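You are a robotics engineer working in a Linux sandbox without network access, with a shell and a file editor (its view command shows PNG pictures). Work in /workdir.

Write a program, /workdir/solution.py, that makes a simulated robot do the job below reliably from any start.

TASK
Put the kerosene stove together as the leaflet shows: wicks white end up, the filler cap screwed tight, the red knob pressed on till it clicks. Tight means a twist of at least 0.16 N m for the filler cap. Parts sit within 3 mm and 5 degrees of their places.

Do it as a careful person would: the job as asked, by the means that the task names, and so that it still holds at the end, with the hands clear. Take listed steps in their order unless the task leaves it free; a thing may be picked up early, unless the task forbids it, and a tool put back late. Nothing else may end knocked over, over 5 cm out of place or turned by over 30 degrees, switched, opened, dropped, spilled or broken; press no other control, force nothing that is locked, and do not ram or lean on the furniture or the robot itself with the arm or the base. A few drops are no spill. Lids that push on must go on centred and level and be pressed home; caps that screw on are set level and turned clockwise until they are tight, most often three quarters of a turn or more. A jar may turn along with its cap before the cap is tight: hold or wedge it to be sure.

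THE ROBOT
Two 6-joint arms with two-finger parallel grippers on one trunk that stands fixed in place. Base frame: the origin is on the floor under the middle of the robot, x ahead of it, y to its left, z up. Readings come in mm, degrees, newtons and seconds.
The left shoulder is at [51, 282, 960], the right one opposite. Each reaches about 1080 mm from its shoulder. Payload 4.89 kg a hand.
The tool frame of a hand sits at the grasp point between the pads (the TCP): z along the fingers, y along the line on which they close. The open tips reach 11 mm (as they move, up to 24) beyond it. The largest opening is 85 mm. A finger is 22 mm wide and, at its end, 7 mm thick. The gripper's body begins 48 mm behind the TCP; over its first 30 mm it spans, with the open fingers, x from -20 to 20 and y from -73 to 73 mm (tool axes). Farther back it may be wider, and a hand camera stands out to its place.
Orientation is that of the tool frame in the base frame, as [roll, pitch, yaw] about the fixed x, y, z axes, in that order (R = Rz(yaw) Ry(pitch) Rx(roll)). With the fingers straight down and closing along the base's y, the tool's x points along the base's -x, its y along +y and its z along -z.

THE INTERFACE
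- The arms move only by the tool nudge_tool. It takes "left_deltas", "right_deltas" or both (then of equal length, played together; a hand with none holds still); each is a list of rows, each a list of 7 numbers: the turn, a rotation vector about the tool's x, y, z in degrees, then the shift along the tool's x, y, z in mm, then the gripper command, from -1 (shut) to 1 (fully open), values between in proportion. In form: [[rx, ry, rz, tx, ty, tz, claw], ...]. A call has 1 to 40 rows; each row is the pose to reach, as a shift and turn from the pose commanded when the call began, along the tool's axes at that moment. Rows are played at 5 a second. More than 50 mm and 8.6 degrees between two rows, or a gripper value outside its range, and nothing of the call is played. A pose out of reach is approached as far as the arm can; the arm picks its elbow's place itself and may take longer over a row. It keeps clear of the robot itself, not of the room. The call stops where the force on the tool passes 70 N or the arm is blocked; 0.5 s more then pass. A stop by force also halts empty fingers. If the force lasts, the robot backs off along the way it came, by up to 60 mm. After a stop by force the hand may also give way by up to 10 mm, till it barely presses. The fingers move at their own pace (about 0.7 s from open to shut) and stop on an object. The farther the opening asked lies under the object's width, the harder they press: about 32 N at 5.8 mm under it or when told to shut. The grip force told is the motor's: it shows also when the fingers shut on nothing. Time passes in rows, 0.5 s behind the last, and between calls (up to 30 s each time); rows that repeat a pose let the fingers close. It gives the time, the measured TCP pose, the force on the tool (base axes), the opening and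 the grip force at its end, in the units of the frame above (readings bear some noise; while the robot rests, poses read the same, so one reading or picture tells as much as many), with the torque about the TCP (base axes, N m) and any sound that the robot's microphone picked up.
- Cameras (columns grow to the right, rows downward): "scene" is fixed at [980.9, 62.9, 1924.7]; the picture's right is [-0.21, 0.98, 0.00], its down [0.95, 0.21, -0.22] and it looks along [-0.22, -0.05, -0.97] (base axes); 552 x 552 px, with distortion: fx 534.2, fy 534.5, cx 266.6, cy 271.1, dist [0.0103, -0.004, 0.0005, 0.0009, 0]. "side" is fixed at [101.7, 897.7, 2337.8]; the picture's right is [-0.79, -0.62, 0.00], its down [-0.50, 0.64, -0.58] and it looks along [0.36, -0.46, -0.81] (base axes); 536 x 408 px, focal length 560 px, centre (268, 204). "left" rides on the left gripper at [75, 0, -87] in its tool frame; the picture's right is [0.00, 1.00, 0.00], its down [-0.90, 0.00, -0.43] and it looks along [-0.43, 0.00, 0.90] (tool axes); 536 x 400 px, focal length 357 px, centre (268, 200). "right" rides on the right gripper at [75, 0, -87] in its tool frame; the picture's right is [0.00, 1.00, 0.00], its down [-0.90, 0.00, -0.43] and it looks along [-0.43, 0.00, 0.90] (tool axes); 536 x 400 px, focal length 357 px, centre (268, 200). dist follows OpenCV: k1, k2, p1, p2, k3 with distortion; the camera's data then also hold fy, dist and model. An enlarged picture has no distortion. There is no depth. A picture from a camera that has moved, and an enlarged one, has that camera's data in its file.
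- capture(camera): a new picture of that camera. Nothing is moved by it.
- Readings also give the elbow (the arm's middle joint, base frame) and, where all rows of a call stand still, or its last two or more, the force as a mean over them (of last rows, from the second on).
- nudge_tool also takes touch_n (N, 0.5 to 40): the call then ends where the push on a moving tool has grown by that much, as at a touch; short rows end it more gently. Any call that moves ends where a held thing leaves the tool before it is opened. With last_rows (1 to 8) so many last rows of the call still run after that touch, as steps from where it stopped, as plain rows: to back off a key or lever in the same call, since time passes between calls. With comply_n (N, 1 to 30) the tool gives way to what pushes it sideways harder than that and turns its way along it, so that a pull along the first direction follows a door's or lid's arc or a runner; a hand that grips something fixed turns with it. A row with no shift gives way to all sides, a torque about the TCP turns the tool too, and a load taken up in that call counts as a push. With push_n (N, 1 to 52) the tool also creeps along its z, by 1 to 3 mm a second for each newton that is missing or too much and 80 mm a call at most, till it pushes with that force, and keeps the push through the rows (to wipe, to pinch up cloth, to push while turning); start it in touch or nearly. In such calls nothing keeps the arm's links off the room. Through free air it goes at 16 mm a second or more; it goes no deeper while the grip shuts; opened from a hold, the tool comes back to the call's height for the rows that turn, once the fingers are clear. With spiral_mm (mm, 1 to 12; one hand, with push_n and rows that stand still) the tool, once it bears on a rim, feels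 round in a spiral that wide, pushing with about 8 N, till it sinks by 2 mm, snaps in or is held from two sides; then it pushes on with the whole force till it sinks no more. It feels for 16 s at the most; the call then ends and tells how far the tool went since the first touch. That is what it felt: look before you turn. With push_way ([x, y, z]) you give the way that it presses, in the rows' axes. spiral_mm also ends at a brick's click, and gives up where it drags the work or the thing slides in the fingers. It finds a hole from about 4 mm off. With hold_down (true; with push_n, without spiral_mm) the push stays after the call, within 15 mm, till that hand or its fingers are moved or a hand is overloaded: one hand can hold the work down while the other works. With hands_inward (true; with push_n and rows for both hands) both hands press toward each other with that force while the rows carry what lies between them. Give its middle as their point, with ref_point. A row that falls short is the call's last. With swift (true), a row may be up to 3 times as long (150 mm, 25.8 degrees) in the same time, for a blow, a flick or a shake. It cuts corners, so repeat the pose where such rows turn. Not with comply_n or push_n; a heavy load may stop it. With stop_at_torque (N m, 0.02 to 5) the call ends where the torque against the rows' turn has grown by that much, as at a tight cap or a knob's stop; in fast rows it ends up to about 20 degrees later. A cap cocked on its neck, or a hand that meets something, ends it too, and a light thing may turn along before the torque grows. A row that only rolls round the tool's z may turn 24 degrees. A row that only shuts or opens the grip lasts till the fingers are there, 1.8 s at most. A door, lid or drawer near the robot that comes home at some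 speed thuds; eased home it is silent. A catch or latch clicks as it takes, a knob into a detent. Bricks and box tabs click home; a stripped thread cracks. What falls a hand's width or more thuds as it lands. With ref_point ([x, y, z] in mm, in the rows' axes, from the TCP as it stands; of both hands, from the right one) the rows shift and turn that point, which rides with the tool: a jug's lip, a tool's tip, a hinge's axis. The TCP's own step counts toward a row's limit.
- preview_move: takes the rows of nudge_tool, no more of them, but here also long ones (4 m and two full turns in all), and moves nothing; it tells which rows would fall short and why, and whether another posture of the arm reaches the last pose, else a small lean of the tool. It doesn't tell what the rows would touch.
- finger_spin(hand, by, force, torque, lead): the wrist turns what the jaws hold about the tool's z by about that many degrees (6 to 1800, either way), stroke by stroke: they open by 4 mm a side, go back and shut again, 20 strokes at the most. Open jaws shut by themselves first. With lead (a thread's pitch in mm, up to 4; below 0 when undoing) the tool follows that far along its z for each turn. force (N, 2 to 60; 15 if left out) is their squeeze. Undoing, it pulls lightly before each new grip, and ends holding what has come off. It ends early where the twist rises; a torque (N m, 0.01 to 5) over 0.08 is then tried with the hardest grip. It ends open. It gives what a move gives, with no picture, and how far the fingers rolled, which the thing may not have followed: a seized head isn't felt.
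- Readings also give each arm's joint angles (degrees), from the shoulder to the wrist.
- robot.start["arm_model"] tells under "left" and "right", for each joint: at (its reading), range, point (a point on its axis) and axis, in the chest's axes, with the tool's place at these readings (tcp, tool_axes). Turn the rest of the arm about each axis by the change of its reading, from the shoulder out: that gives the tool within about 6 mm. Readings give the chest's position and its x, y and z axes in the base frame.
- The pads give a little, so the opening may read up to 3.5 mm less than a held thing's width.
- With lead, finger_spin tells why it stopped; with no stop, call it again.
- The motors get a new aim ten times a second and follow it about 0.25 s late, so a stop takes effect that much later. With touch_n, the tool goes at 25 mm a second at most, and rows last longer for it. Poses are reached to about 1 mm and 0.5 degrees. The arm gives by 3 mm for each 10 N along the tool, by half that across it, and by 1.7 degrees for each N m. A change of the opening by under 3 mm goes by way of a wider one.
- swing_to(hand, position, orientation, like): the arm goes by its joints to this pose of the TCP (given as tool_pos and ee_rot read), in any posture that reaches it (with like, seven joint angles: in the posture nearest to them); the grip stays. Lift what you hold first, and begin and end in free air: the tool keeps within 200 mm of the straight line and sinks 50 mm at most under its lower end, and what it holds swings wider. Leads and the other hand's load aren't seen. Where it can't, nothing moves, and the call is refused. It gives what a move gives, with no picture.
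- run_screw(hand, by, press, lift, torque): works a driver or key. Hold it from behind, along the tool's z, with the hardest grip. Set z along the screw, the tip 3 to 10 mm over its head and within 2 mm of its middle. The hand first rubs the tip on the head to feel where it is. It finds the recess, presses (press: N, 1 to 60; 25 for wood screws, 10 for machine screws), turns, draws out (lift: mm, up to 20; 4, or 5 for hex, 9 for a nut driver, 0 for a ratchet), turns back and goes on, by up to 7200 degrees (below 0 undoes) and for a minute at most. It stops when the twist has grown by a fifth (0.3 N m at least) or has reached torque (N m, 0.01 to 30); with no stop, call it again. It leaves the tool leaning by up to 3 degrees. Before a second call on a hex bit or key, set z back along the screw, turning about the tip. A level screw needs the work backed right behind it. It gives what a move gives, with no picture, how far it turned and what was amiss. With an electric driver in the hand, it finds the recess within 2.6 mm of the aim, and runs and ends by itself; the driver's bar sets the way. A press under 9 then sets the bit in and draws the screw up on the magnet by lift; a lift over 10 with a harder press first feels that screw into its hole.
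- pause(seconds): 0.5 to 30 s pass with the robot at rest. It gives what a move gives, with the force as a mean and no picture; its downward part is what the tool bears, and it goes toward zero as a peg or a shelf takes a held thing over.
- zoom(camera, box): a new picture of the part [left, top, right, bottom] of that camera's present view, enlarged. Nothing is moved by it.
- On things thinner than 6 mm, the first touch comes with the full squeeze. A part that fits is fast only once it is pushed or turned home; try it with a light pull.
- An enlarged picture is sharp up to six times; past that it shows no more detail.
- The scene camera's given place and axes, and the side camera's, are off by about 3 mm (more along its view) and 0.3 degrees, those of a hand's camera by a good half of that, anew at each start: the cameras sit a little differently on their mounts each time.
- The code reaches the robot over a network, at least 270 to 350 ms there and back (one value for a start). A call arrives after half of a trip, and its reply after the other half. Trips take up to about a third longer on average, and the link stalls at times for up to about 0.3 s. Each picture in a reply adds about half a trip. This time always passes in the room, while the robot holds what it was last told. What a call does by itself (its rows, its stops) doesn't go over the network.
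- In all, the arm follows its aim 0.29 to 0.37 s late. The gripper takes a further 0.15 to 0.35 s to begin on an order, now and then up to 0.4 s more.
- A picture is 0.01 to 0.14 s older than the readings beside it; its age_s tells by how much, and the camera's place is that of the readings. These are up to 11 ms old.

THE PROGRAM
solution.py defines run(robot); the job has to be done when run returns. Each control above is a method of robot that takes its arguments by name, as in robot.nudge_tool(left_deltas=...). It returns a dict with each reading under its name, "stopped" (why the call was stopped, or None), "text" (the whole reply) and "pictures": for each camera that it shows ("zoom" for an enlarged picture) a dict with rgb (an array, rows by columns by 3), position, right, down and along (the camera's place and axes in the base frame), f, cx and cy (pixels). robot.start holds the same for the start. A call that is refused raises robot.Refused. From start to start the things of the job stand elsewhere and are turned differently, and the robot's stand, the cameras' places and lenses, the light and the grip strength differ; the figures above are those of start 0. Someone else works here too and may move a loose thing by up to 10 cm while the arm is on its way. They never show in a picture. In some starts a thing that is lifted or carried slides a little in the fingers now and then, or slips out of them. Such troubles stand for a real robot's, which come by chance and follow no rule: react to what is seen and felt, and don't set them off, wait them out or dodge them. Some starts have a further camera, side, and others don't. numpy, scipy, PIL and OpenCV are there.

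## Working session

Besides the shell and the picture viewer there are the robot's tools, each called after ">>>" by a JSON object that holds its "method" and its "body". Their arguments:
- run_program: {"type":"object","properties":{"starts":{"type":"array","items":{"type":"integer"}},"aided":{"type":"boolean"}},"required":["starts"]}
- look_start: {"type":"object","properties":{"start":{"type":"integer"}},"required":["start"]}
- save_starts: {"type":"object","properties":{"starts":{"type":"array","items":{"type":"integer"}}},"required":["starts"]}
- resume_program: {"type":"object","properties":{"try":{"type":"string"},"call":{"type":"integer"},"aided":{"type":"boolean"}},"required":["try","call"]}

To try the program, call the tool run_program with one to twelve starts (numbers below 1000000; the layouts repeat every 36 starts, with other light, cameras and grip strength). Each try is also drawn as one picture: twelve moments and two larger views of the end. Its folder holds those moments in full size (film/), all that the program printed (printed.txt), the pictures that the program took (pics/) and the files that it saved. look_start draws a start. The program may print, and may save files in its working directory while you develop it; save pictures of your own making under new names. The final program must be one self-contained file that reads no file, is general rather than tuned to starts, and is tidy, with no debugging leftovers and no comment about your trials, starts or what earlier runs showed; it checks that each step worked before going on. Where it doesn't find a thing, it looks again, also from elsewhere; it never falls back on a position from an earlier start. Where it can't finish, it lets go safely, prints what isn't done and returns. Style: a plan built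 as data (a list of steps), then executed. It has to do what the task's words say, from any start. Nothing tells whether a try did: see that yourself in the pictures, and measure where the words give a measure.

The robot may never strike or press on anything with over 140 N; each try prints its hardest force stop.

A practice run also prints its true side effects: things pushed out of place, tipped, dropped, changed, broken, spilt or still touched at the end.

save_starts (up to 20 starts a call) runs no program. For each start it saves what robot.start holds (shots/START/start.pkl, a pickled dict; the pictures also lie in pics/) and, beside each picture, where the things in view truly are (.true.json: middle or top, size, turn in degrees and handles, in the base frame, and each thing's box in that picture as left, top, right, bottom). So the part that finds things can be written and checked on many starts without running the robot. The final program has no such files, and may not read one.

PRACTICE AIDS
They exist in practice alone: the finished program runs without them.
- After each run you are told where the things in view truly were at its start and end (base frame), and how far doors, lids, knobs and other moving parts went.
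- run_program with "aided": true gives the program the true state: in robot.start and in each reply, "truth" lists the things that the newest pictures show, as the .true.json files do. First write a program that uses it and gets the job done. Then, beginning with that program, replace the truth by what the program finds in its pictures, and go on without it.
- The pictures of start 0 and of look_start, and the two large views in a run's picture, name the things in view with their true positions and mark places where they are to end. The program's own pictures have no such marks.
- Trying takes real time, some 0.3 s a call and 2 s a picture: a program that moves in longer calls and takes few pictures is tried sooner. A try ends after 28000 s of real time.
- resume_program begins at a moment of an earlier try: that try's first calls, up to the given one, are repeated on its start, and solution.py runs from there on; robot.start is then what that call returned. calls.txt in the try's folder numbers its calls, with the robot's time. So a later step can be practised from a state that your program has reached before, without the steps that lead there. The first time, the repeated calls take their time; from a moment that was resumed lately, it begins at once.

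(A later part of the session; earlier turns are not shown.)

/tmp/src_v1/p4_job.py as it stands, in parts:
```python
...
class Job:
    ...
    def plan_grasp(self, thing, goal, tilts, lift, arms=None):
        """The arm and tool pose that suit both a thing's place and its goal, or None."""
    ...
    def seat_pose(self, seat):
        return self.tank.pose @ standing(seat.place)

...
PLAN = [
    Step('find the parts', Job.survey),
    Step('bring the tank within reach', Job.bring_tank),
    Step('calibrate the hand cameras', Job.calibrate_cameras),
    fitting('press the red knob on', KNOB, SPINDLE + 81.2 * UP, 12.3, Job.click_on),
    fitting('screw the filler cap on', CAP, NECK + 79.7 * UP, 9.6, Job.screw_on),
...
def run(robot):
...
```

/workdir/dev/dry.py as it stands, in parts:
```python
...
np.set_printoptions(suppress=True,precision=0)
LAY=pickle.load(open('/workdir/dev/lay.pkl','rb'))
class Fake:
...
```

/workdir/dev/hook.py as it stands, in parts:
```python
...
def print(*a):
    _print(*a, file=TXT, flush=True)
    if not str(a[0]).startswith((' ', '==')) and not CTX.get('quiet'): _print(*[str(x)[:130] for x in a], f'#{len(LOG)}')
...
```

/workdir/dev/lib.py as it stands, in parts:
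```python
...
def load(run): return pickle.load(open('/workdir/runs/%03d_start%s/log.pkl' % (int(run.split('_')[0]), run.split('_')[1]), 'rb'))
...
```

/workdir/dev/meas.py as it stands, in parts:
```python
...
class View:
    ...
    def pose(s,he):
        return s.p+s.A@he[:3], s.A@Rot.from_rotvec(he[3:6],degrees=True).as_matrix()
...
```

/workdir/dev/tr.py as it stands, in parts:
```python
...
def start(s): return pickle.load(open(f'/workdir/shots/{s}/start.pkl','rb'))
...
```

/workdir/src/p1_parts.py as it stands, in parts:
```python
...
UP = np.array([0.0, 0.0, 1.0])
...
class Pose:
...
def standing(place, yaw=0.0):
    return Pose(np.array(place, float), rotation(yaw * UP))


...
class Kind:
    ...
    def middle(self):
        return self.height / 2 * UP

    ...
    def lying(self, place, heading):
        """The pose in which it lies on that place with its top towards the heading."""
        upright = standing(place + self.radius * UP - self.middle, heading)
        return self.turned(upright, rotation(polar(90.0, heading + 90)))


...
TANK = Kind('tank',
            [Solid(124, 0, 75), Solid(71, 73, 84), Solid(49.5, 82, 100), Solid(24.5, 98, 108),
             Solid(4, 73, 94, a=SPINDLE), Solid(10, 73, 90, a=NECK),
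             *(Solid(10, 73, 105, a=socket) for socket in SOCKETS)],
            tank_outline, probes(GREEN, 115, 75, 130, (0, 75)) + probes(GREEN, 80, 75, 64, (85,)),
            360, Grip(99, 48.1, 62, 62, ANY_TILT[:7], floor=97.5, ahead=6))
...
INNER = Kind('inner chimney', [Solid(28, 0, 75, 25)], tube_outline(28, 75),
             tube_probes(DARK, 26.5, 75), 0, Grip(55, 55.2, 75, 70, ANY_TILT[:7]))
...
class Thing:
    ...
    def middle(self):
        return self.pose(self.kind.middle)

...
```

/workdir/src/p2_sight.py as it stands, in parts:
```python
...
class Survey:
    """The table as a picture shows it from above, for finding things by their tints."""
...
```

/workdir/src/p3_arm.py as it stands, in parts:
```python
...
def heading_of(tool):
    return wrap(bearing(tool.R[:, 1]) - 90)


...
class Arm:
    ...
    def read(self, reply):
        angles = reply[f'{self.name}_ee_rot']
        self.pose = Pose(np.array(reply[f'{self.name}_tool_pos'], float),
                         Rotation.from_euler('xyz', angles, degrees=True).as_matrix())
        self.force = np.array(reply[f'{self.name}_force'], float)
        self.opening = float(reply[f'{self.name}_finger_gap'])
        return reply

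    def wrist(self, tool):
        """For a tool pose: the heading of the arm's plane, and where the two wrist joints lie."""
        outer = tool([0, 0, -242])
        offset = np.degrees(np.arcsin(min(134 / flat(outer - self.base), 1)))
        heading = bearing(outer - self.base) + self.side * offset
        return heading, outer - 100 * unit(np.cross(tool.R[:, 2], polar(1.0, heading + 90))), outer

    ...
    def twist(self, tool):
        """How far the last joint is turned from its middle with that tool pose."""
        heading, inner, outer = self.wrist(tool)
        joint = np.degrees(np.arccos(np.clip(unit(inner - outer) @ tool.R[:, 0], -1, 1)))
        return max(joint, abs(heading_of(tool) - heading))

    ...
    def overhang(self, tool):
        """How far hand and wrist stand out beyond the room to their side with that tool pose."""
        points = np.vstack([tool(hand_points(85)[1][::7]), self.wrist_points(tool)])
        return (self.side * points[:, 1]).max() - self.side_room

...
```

View /tmp/v.png

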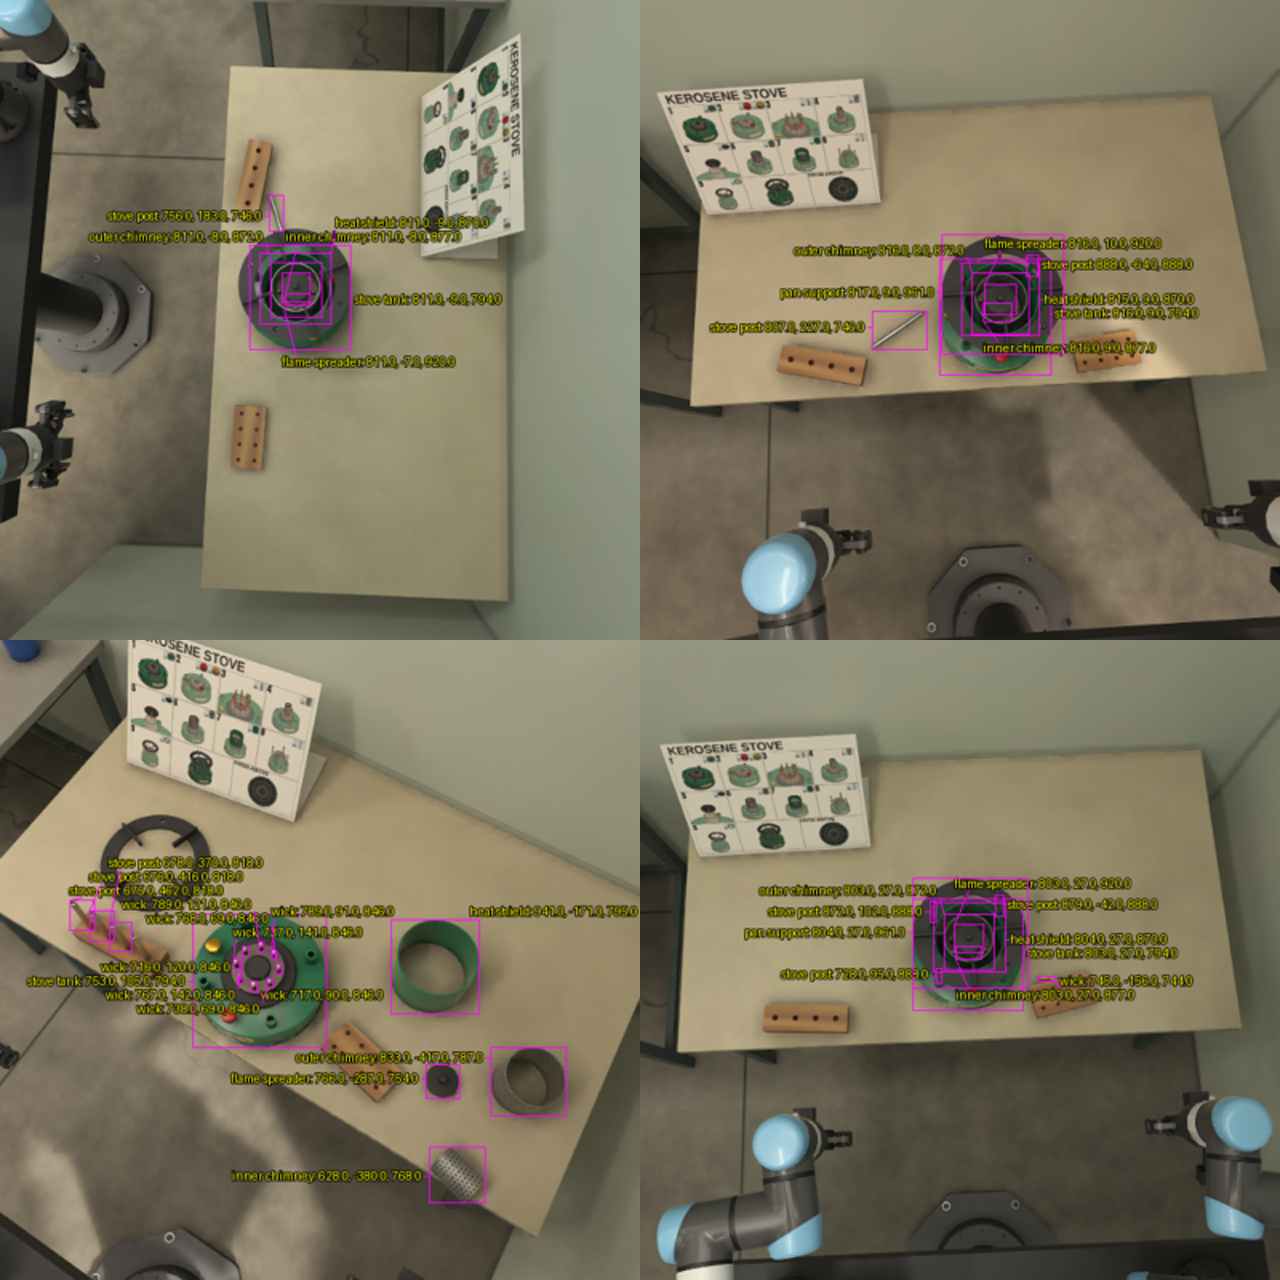

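```bash
cd /workdir; cat > dev/world.py <<'E'
# offline world for planning tests
import sys; sys.path.insert(0,'/workdir/dev')
from lib import *
import re, types
def world(run, upto):
    """Job with the things where the log last saw them before that text, and the seats filled so far."""
    s=int(run.split('_')[1]); start=pickle.load(open(f'/workdir/shots/{s%36 if s%36<20 else 0}/start.pkl','rb'))
    job=Job(types.SimpleNamespace(start=start)); job.edge=Survey(job.whole_scene).edge
    T=open('/workdir/runs/%03d_start%d/log.txt'%(int(run.split('_')[0]),s)).read(); T=T[:T.index(upto)]
    for t in job.things[:10]:
        m=[m for m in re.findall(r'see '+t.kind.name+r' \[\d+\] ([\d.]+)/\d+ \[(\S+) (\S+) 740.0 lean 0.0 yaw (\S+)\]',T) if float(m[0])>0.7]
        if t.kind is TANK: yaw=float(re.findall(r'see tank \[\d+\] [\d.]+/\d+ \[\S+ \S+ (?:739\.\d|740\.[1-9]) lean 0.0 yaw (\S+)\]',T)[-1])
        t.place,t.lost=standing([float(m[-1][1]),float(m[-1][2]),740],yaw if t.kind is TANK else float(m[-1][3])),False
    steps=re.findall(r'== (.*) \(',T)[:-1]
    for st in PLAN:
        if st.arguments and st.title in steps:
            seat=st.arguments[0]; t=min((t for t in job.things if t.kind is seat.kind and not t.seat),key=lambda t:t.pose.p[0]+0.3*abs(t.pose.p[1])); t.on,t.place,t.seat=job.tank,standing(seat.place),seat
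    for a in job.arms: a.calibrated=True
    return job, next(st.arguments[0] for st in PLAN if st.title==re.findall(r'== (.*) \(',T)[-1])
def lay(job,kind,middle,heading,k=0):
    t=[t for t in job.things if t.kind is kind and not t.seat][k]; t.on=None; t.place=kind.lying(np.array(middle,float)-kind.radius*UP,heading); return t
E
cat > /tmp/a.py <<'E'
import sys; sys.path.insert(0,'/workdir/dev')
from world import *
job,seat=world('43_9','stopped on its way'); t=lay(job,INNER,[628,-380,768],-105)
print(job.edge, [ (x.kind.name,x.middle.round()) for x in job.things[:10]])
arm,tool,tilt=job.plan_grasp(t,job.seat_pose(seat),INNER.grip.tilts,150); print(arm.name,tool.p,tilt,heading_of(tool),180-tool.lean,arm.wrist(tool),arm.overhang(tool),arm.twist(tool))
print(Rotation.from_matrix(tool.R).as_euler('xyz',degrees=True))
h=Pose(np.array([611.2,-422.9,815]),tool.R); print(arm.wrist(h),arm.overhang(h))
E
python /tmp/a.py; grep -n -A45 -m1 "put wick 2 in: the wick slipped" runs/043_start15/log.txt | grep "see wick " | cut -c1-120; grep "see wick \[[0-9]*, " runs/043_start15/log.txt | grep " \[6[45].\.. -\(19\|20\|21\)" | cut -c1-110 | head -12
```

```text
616.0 [('tank', array([754., 104., 794.])), ('heat shield', array([ 943., -170.,  795.])), ('pan support', array([872., 451., 751.])), ('wick block', array([ 724., -140.,  748.])), ('post block', array([677., 390., 755.])), ('red knob', array([653., 103., 830.])), ('filler cap', array([753., 205., 826.])), ('flame spreader', array([ 773., -280.,  754.])), ('outer chimney', array([ 833., -417.,  788.])), ('inner chimney', array([ 628., -380.,  768.]))]
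right [ 618.7  -410.86  773.64] 43 -105.0 47.80644361169311 (np.float64(-32.90983360392277), array([ 462.41, -520.81,  952.65]), array([ 545.21, -574.4 ,  936.17])) -3.258700255903591 72.09016639607722
[165.5  -46.07  85.55]
(np.float64(-34.56922267963246), array([ 456.94, -530.79,  997.01]), array([ 537.71, -586.44,  977.54])) 4.302054884432437
334-   see wick block [78] 0.95/44 [671.2 -186.9 740.0 lean 0.0 yaw 84.5]
342-   see wick [83, 84, 85] 0.26/126 [655.7 -166.1 745.0 lean 4.6 yaw 84.5]
356-   see wick [95, 96, 97] 0.16/133 [629.4 -207.3 744.0 lean 90.0 yaw -9.8]
357-   see wick [95, 96, 97] 0.14/131 [630.4 -207.7 744.0 lean 90.0 yaw 24.0]
358-   see wick [95, 96, 97] 0.17/128 [631.3 -208.6 744.0 lean 90.0 yaw -5.0]
359-   see wick [95, 96, 97] 0.19/129 [632.2 -206.4 744.0 lean 90.0 yaw 48.6]
360-   see wick [95, 96, 97] 0.15/129 [632.4 -205.9 744.0 lean 90.0 yaw 44.8]
361-   see wick [95, 96, 97] 0.17/126 [633.2 -205.7 744.0 lean 90.0 yaw -58.3]
362-   see wick [95, 96, 97] 0.20/125 [634.1 -206.5 744.0 lean 90.0 yaw 57.3]
363-   see wick [95, 96, 97] 0.12/122 [635.0 -205.7 744.0 lean 90.0 yaw 39.7]
364-   see wick [95, 96, 97] 0.12/108 [638.5 -207.3 744.0 lean 90.0 yaw -69.3]
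365-   see wick [95, 96, 97] 0.12/132 [629.5 -206.9 744.0 lean 90.0 yaw -9.8]
366-   see wick [95, 96, 97] 0.20/142 [629.4 -207.8 744.0 lean 90.0 yaw 24.0]
367-   see wick [95, 96, 97] 0.20/133 [630.8 -207.7 744.0 lean 90.0 yaw -5.0]
368-   see wick [95, 96, 97] 0.24/131 [631.7 -206.1 744.0 lean 90.0 yaw 48.6]
   see wick [108, 109, 110] 0.18/126 [652.6 -203.7 745.0 lean 9.2 yaw 85.5]
   see wick [120, 121, 122] 0.42/90 [654.2 -198.3 757.8 lean 93.6 yaw -37.3]
   see wick [120, 121, 122] 0.47/79 [654.3 -197.8 757.6 lean 93.8 yaw -37.6]
   see wick [120, 121, 122] 0.47/79 [654.3 -197.8 757.6 lean 93.8 yaw -37.6]
   see wick [120, 121, 122] 0.38/29 [651.6 -194.3 748.4 lean 79.6 yaw -53.1]
   see wick [120, 121, 122] 0.36/25 [652.3 -194.1 747.6 lean 79.4 yaw -53.3]
   see wick [120, 121, 122] 0.38/29 [651.6 -194.3 748.4 lean 79.6 yaw -53.1]
   see wick [120, 121, 122] 0.47/79 [654.3 -197.8 757.6 lean 93.8 yaw -37.6]
   see wick [120, 121, 122] 0.38/29 [651.6 -194.3 748.4 lean 79.6 yaw -53.1]
   see wick [120, 121, 122] 0.36/25 [652.3 -194.1 747.6 lean 79.4 yaw -53.3]
   see wick [120, 121, 122] 0.38/29 [651.6 -194.3 748.4 lean 79.6 yaw -53.1]
   see wick [120, 121, 122] 0.47/79 [654.3 -197.8 757.6 lean 93.8 yaw -37.6]
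```

```bash
cd /workdir && ls && wc -l src/* && cat build.sh && cat src/p1_parts.py
```

```text
build.sh
dev
mont.py
old
pics
runs
shots
show_truth.py
solution.py
src
start0
  433 src/p1_parts.py
  379 src/p2_sight.py
  334 src/p3_arm.py
  324 src/p4_bench.py
  527 src/p5_job.py
 1997 total
#!/bin/bash
cd /workdir; cat src/p[1-5]_*.py > solution.py
[ "$1" = final ] || cat dev/hook.py $2 >> solution.py
python -c "import ast;ast.parse(open('solution.py').read())" && wc -l solution.py
"""Puts the kerosene stove together in the order of its leaflet.

The fixed camera shows roughly where the parts are. The hand cameras, calibrated on the stove
itself, measure each part before it is gripped, in the hand, and again on its seat.
Lengths are in mm, angles in degrees, forces in N.
"""
import re
from dataclasses import dataclass, field
from functools import lru_cache
from itertools import product
from typing import Callable

import cv2
import numpy as np
from scipy.ndimage import map_coordinates
from scipy.optimize import least_squares
from scipy.spatial.distance import cdist
from scipy.spatial.transform import Rotation

UP = np.array([0.0, 0.0, 1.0])
TABLE = 740.0       # height of the table top
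SIDE_ROOM = 700.0   # how far to its side an arm may always go
WALL_GAP = 165.0    # free room beside the table
TILE = 120.0        # side of the squares in which the table is searched for a lost thing


class Trouble(Exception):
    """A step did not go as planned; it may be tried again."""


class Missing(Exception):
    """A thing is found by none of the cameras."""


# ------------------------------------------------------------------------------------ geometry

def rotation(vector):
    return Rotation.from_rotvec(vector, degrees=True).as_matrix()


def rotation_vector(matrix):
    return Rotation.from_matrix(matrix).as_rotvec(degrees=True)


def polar(radius, angle, z=0.0):
    angle = np.radians(angle)
    return np.stack(np.broadcast_arrays(radius * np.cos(angle), radius * np.sin(angle), z), -1)


def bearing(vector):
    return float(np.degrees(np.arctan2(vector[1], vector[0])))


def wrap(angle):
    return (angle + 180.0) % 360.0 - 180.0


def flat(vector):
    """Length of a vector as seen from above."""
    return np.hypot(vector[..., 0], vector[..., 1])


def unit(vector):
    return vector / np.maximum(np.linalg.norm(vector, axis=-1, keepdims=True), 1e-9)


def from_line(points, a, b):
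    """How far points lie from the line a-b, as seen from above."""
    span = (b - a)[:2]
    share = np.clip((points - a)[..., :2] @ span / max(span @ span, 1e-6), 0, 1)
    return flat(points - a - share[..., None] * (b - a))


@dataclass(frozen=True)
class Pose:
    p: np.ndarray
    R: np.ndarray = field(default_factory=lambda: np.eye(3))

    def __call__(self, points):
        return self.p + np.asarray(points, float) @ self.R.T

    def __matmul__(self, other):
        return Pose(self(other.p), self.R @ other.R)

    def inverse(self):
        return Pose(-self.p @ self.R, self.R.T)

    def shifted(self, by):
        return Pose(self.p + by, self.R)

    def towards(self, other, share):
        swing = rotation(share * rotation_vector(self.R.T @ other.R))
        return Pose(self.p + share * (other.p - self.p), self.R @ swing)

    @property
    def yaw(self):
        return bearing(self.R[:, 0])

    @property
    def lean(self):
        return float(np.degrees(np.arccos(np.clip(self.R[2, 2], -1, 1))))


def standing(place, yaw=0.0):
    return Pose(np.array(place, float), rotation(yaw * UP))


def on_table(pose):
    return standing([*pose.p[:2], TABLE], pose.yaw)


# ------------------------------------------------------------------------------ the parts' shapes
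# Each part has its own frame: the origin in the middle of its foot, z along its axis.

ORIGIN = np.zeros(3)
SPINDLE = polar(101.0, 0.0)
NECK = polar(101.0, -90.0)
SOCKETS = polar(102.0, 45.0 + 90.0 * np.arange(4))
WICK_HOLES = polar(39.0, 22.5 + 45.0 * np.arange(8))
WICK_STORE = [np.array([x, y, 5.0]) for y in (-19, 19) for x in (-54, -18, 18, 54)]
POST_STORE = [np.array([x, 0.0, 5.0]) for x in (-69, -23, 23, 69)]


@dataclass(frozen=True)
class Solid:
    """An upright prism: all that lies between two radii from the line a-b."""
    outer: float
    bottom: float
    top: float
    inner: float = 0.0
    a: np.ndarray = field(default_factory=ORIGIN.copy)
    b: np.ndarray = None

    def ends(self):
        return np.array([self.a, self.a if self.b is None else self.b])

    def points(self):
        rims = [polar(self.outer, np.arange(0, 360, 15.0), z) for z in (self.bottom, self.top)]
        return np.vstack([rim + end for rim in rims for end in self.ends()])

    def beside(self, points, pose):
        """How far points lie to the side of it, as seen from above."""
        return from_line(points, *pose(self.ends() + [[0, 0, self.bottom], [0, 0, self.top]])) - self.outer

    def clearance(self, points):
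        """How far points, given in its frame, are from it. Room beyond its ends counts threefold."""
        radius, z = from_line(points, *self.ends()), points[:, 2]
        return np.max([radius - self.outer, self.inner - radius, 3 * (z - self.top), 3 * (self.bottom - z)], 0)

    def summit(self, pose):
        return pose(self.points())[:, 2].max()

    def covers(self, eye, points, margin):
        """Which points it hides from the eye, if it is wider by the margin (all in its frame)."""
        rays = points - eye + 1e-6
        levels = np.array([[self.bottom + 1.0], [self.top - 1.0]])
        enter, leave = np.sort(np.clip((levels - eye[2]) / rays[:, 2], 0, 1), 0)[..., None]
        a, b = self.ends()
        centres = np.linspace(a, b, int(flat(b - a) / self.outer) + 1)[:, None]
        first, span = (eye + enter * rays - centres)[..., :2], ((leave - enter) * rays)[:, :2]
        share = np.clip(-(first * span).sum(-1) / np.maximum((span * span).sum(-1), 1e-9), 0, 1)
        nearest, farthest = flat(first + share[..., None] * span), np.maximum(flat(first), flat(first + span))
        crosses = (nearest < self.outer + margin) & (farthest > self.inner - margin)
        return crosses.any(0) & (leave > enter)[:, 0]


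def arc(eye, radius, z, side, span, centre=ORIGIN):
    """Part of a level circle: near to an eye above it (1) or far from it (-1); from below, the reverse."""
    count = int(np.clip(np.radians(span) * radius / 1.2, 8, 36))
    middle = bearing((eye - centre) * (side if eye[2] > z else -side))
    return centre + polar(radius, middle + np.linspace(-span, span, count), z)


def circle(radius, z, centre=ORIGIN):
    return centre + polar(radius, np.linspace(0, 360, int(np.clip(3 * radius, 14, 64)), False), z)


def line(a, b, count=12):
    return np.linspace(a, b, count)


def flanks(eye, radius, bottom, top, centre=ORIGIN, count=12):
    """The two straight edges that an upright cylinder shows to the eye."""
    spread = np.degrees(np.arccos(min(radius / max(flat(eye - centre), 1e-6), 1.0)))
    feet = centre + polar(radius, bearing(eye - centre) + np.array([-spread, spread]))
    return [line(foot + bottom * UP, foot + top * UP, count) for foot in feet]


def hollow(eye, radius):
    """The rim of a hole in a part's foot, if that faces the eye."""
    return [polar(radius, np.arange(0, 360, 15.0))] if unit(eye)[2] < -0.2 else []


def tank_outline(eye):
    curves = [circle(4.29, 100.3, hole) for hole in WICK_HOLES]
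    for socket in SOCKETS:
        curves += [circle(6.16, 105.0, socket), arc(eye, 10.0, 104.6, -1, 80, socket),
                   arc(eye, 10.2, 75.7, 1, 60, socket), *flanks(eye, 10.2, 79, 101, socket, 6)]
    return curves + [circle(49.25, 100.3), arc(eye, 71.5, 83.0, -1, 80), arc(eye, 71.5, 75.0, 1, 70),
                     arc(eye, 124.4, 73.7, -1, 80), arc(eye, 124.1, 0.0, 1, 60),
                     arc(eye, 24.1, 106.2, -1, 80), arc(eye, 11.9, 75.5, 1, 80, NECK),
                     arc(eye, 7.7, 75.0, 1, 70, SPINDLE)]


def knob_outline(eye):
    return [arc(eye, 13.0, 17.3, -1, 80), arc(eye, 12.5, 17.3, 1, 60), arc(eye, 13.1, 0.0, 1, 65),
            *flanks(eye, 13.3, 3, 12, count=6), *hollow(eye, KNOB.bore)]


def cap_outline(eye):
    return [arc(eye, 14.0, 14.5, -1, 80), arc(eye, 13.3, 14.0, 1, 60), arc(eye, 14.1, 0.0, 1, 65),
            *flanks(eye, 14.1, 3, 11, count=6), *hollow(eye, CAP.bore)]


def wick_outline(eye):
    return [arc(eye, 3.15, 42.1, -1, 65), arc(eye, 3.9, 30.4, 1, 60), arc(eye, 3.4, 0.0, 1, 55),
            *flanks(eye, 3.9, 3, 28), *flanks(eye, 3.8, 32, 38, count=5)]


def post_ends(eye):
    point = [line(low[0], high[0], 4) for low, high in zip(flanks(eye, 3.6, 140, 141), flanks(eye, 1.2, 145, 146))]
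    return [arc(eye, 5.8, 135.3, 1, 70), arc(eye, 5.2, 0.0, 1, 55), *point]


def post_outline(eye):
    return post_ends(eye) + flanks(eye, 5.95, 3, 132, count=24)


def spreader_outline(eye):
    return [arc(eye, 30.7, 11.8, -1, 85), arc(eye, 30.7, 7.8, 1, 80), arc(eye, 6.8, 11.8, 1, 65),
            arc(eye, 6.9, 26.1, -1, 65), *flanks(eye, 6.8, 14, 24, count=5)]


def tube_outline(radius, height):
    def outline(eye):
        return [arc(eye, radius + 0.4, height - 0.8, -1, 85), arc(eye, radius - 2.7, height + 0.2, 1, 80),
                arc(eye, radius - 0.3, 0.0, 1, 60), *flanks(eye, radius, 6, height - 8)]
    return outline


def ring_outline(eye):
    curves = [arc(eye, 118.0, 5.0, -1, 85), arc(eye, 118.0, 0.0, 1, 85), arc(eye, 84.2, 5.0, 1, 85),
              arc(eye, 84.2, 0.0, -1, 85)]
    for hole, angle in zip(SOCKETS, range(0, 360, 90)):
        along, across = polar(1.0, angle), polar(2.75, angle + 90)
        across = across * np.sign(across @ eye)
        curves += [arc(eye, 4.5, 5.0, 1, 80, hole),
                   line(60 * along - across + 21.1 * UP, 78 * along - across + 21.1 * UP, 6),
                   line(60 * along + across + 6.0 * UP, 78 * along + across + 6.0 * UP, 6)]
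    return curves


def block_outline(length, width, height):
    def outline(eye):
        corners = np.array([[1, 1], [-1, 1], [-1, -1], [1, -1], [1, 1]]) * [length / 2, width / 2]
        curves = []
        for a, b in zip(corners, corners[1:]):
            z = 0.0 if (eye[:2] - a) @ (a + b) > 0 else height
            curves.append(line([*(0.9 * a + 0.1 * b), z], [*(0.1 * a + 0.9 * b), z], 16))
        return curves
    return outline


# Tints are weights on the logarithms of red, green and blue; a part stands out from the table by 1.
GREEN, RED, BRASS = np.array([-4, 4, 0]), np.array([1.6, -1.6, 0]), np.array([0, 1.8, -1.8])
WOOD, DARK, SLATE = np.array([3, 0, -3]), np.full(3, -0.7), np.array([0, -6, 6])


def probes(tint, radius, z, beside, heights, count=20):
    """Points on a circle that bear the tint, each with points beside it that show the table."""
    return [(tint, polar(radius, angle, z), [polar(beside, angle, height) for height in heights])
            for angle in np.linspace(0, 360, count, False) + 9]


def tube_probes(tint, radius, height):
    return (probes(tint, radius, height / 2, radius + 5, (0, height), 28)
            + probes(tint, radius, height / 2, radius - 6, (0, height), 10))


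def block_probes(length, width, height):
    edge = [(u, v) for u in np.linspace(-1, 1, 6) for v in (-1, 1)]
    edge += [(u, v) for u in (-1, 1) for v in (-0.6, 0, 0.6)]
    return [(WOOD, np.array([u * (length / 2 - 4), v * (width / 2 - 4), height]),
             [np.array([u * (length / 2 + 5), v * (width / 2 + 5), z]) for z in (0, height)])
            for u, v in edge]


@dataclass(frozen=True)
class Grip:
    """How a part is held."""
    tips: float             # height of the finger tips over its foot
    width: float            # opening while it is held
    approach: float         # opening on the way to it
    release: float          # opening that lets it go
    tilts: tuple            # leans of the tool that may be used
    floor: float = -np.inf  # height over its foot that the corners of the tips must clear
    ahead: float = 0.0      # how far the middle of the pads lies beyond its axis
    aside: float = 0.0      # how far from its axis the pinch lies, along the line of closing


@dataclass(frozen=True, eq=False)
class Kind:
    name: str
    solids: list
    outline: Callable
    probes: list = ()
    symmetry: float = 0.0   # turn after which it looks the same; 0 for round things
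    grip: Grip = None
    bore: float = 0.0       # radius of a hole in its foot that tells its two ends apart

    @property
    def radius(self):
        return max(solid.outer + flat(solid.ends()).max() for solid in self.solids)

    @property
    def height(self):
        return max(solid.top for solid in self.solids)

    @property
    def size(self):
        return max(self.radius, self.height / 2)

    @property
    def middle(self):
        return self.height / 2 * UP

    def points(self):
        return np.vstack([solid.points() for solid in self.solids])

    def turned(self, pose, turn):
        """The pose after a turn about the part's middle."""
        return Pose(pose(self.middle) - turn @ pose.R @ self.middle, turn @ pose.R)

    def reversed(self, pose):
        """The pose with the part's ends changed round."""
        return self.turned(pose, rotation(180 * pose.R[:, 1]))

    def lying(self, place, heading):
        """The pose in which it lies on that place with its top towards the heading."""
        upright = standing(place + self.radius * UP - self.middle, heading)
        return self.turned(upright, rotation(polar(90.0, heading + 90)))


ANY_TILT = (0, 8, 15, 22, 29, 36, 43, 50)
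ROD_TILTS = (0, 8, 15, 22, 29, 36, 43, -43, 50, -50, 57, -57)
ALL_TILTS = (0, *(side * tilt for tilt in (15, 22, 29, 36, 43, 50, 57, 75, 90) for side in (1, -1)))
TANK = Kind('tank',
            [Solid(124, 0, 75), Solid(71, 73, 84), Solid(49.5, 82, 100), Solid(24.5, 98, 108),
             Solid(4, 73, 94, a=SPINDLE), Solid(10, 73, 90, a=NECK),
             *(Solid(10, 73, 105, a=socket) for socket in SOCKETS)],
            tank_outline, probes(GREEN, 115, 75, 130, (0, 75)) + probes(GREEN, 80, 75, 64, (85,)),
            360, Grip(99, 48.1, 62, 62, ANY_TILT[:7], floor=97.5, ahead=6))
KNOB = Kind('red knob', [Solid(13.4, 0, 18)], knob_outline, probes(RED, 8, 15, 19, (0, 18), 12),
            0, Grip(5, 26.9, 45, 42, ANY_TILT[:5], floor=0.5), bore=3.4)
CAP = Kind('filler cap', [Solid(14.4, 0, 15)], cap_outline, probes(BRASS, 9, 13, 20, (0, 16), 12),
           0, Grip(4, 28.6, 47, 44, (0,), floor=0.5), bore=9.5)
WICK = Kind('wick', [Solid(4, 0, 42)], wick_outline, grip=Grip(28, 8.0, 22, 17, ROD_TILTS))
POST = Kind('post', [Solid(6, 0, 146)], post_outline, grip=Grip(119, 11.4, 28, 24, ROD_TILTS))
INNER = Kind('inner chimney', [Solid(28, 0, 75, 25)], tube_outline(28, 75),
             tube_probes(DARK, 26.5, 75), 0, Grip(55, 55.2, 75, 70, ANY_TILT[:7]))
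SPREADER = Kind('flame spreader', [Solid(31, 0, 11), Solid(6.5, 11, 27)], spreader_outline,
                probes(DARK, 26, 11, 36, (11,), 14) + probes(SLATE, 18, 11, 38, (11,), 14),
                0, Grip(14, 13.2, 32, 28, ANY_TILT[:5], floor=11.5))
OUTER = Kind('outer chimney', [Solid(53, 0, 95, 50)], tube_outline(53, 95),
             tube_probes(DARK, 51.5, 95), 0, Grip(78, 4.1, 16, 10, ANY_TILT[:5], aside=51.5))
SHIELD = Kind('heat shield', [Solid(75.5, 0, 110, 72.5)], tube_outline(75.5, 110),
              tube_probes(GREEN, 74, 110), 0, Grip(91, 3.6, 16, 11, ANY_TILT[:5], aside=74))
RING = Kind('pan support',
            [Solid(118, 0, 4.7, 84),
             *(Solid(2.5, 4.7, 21.5, a=polar(54, a), b=polar(116, a)) for a in range(0, 360, 90))],
            ring_outline,
            probes(DARK, 113, 5, 123, (0,)) + probes(SLATE, 92, 5, 76, (0,))
            + [(DARK, polar(r, a, 14), [polar(r, a + 14, 0), polar(r, a - 14, 0)])
               for a in range(0, 360, 90) for r in (60, 68, 76)],
            90, Grip(7, 65.7, 85, 80, ANY_TILT[:4], floor=5.5, aside=83))
WICK_BLOCK = Kind('wick block', [Solid(40, 0, 17, a=polar(-46, 0), b=polar(46, 0))],
                  block_outline(145, 75, 17), block_probes(145, 75, 17), 180)
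POST_BLOCK = Kind('post block', [Solid(32, 0, 30, a=polar(-74, 0), b=polar(74, 0))],
                  block_outline(190, 60, 30), block_probes(190, 60, 30), 180)
RODS, TUBES = (WICK, POST), (INNER, OUTER, SHIELD)


class Thing:
    """A part or a block, and what is known of its whereabouts."""

    def __init__(self, kind, place=None, on=None):
        self.kind = kind
        self.on = on                # the block, the tank or the arm that bears it; None if it is loose
        self.place = place          # its pose in the frame of what bears it
        self.lost = place is None
        self.source = None          # what bore it, and where, before it was last gripped
        self.seat = None            # the seat that it was picked for

    @property
    def pose(self):
        return self.on.pose @ self.place if self.on else self.place

    @property
    def held(self):
        return self.on is not None and not isinstance(self.on, Thing)

    @property
    def known(self):
        return not self.lost and (self.on is None or self.held or self.on.known)

    @property
    def stands(self):
        """Whether it stands flat on the table."""
        return self.on is None and self.place.lean < 4 and abs(self.place.p[2] - TABLE) < 3

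    @property
    def astray(self):
        """Whether it lies or leans where it fell."""
        return self.on is None and not self.stands

    @property
    def middle(self):
        return self.pose(self.kind.middle)

    def points(self):
        return self.pose(self.kind.points())

    def note(self, pose, on):
        self.on, self.place = on, on.pose.inverse() @ pose if on else pose

    def room(self, points):
        """How far points lie from its footprint."""
        return self.kind.solids[0].beside(points, self.pose)

    def covers(self, eye, points, margin):
        inward = self.pose.inverse()
        eye, points = inward(eye), inward(points)
        return np.any([solid.covers(eye, points, margin) for solid in self.kind.solids], 0)
```

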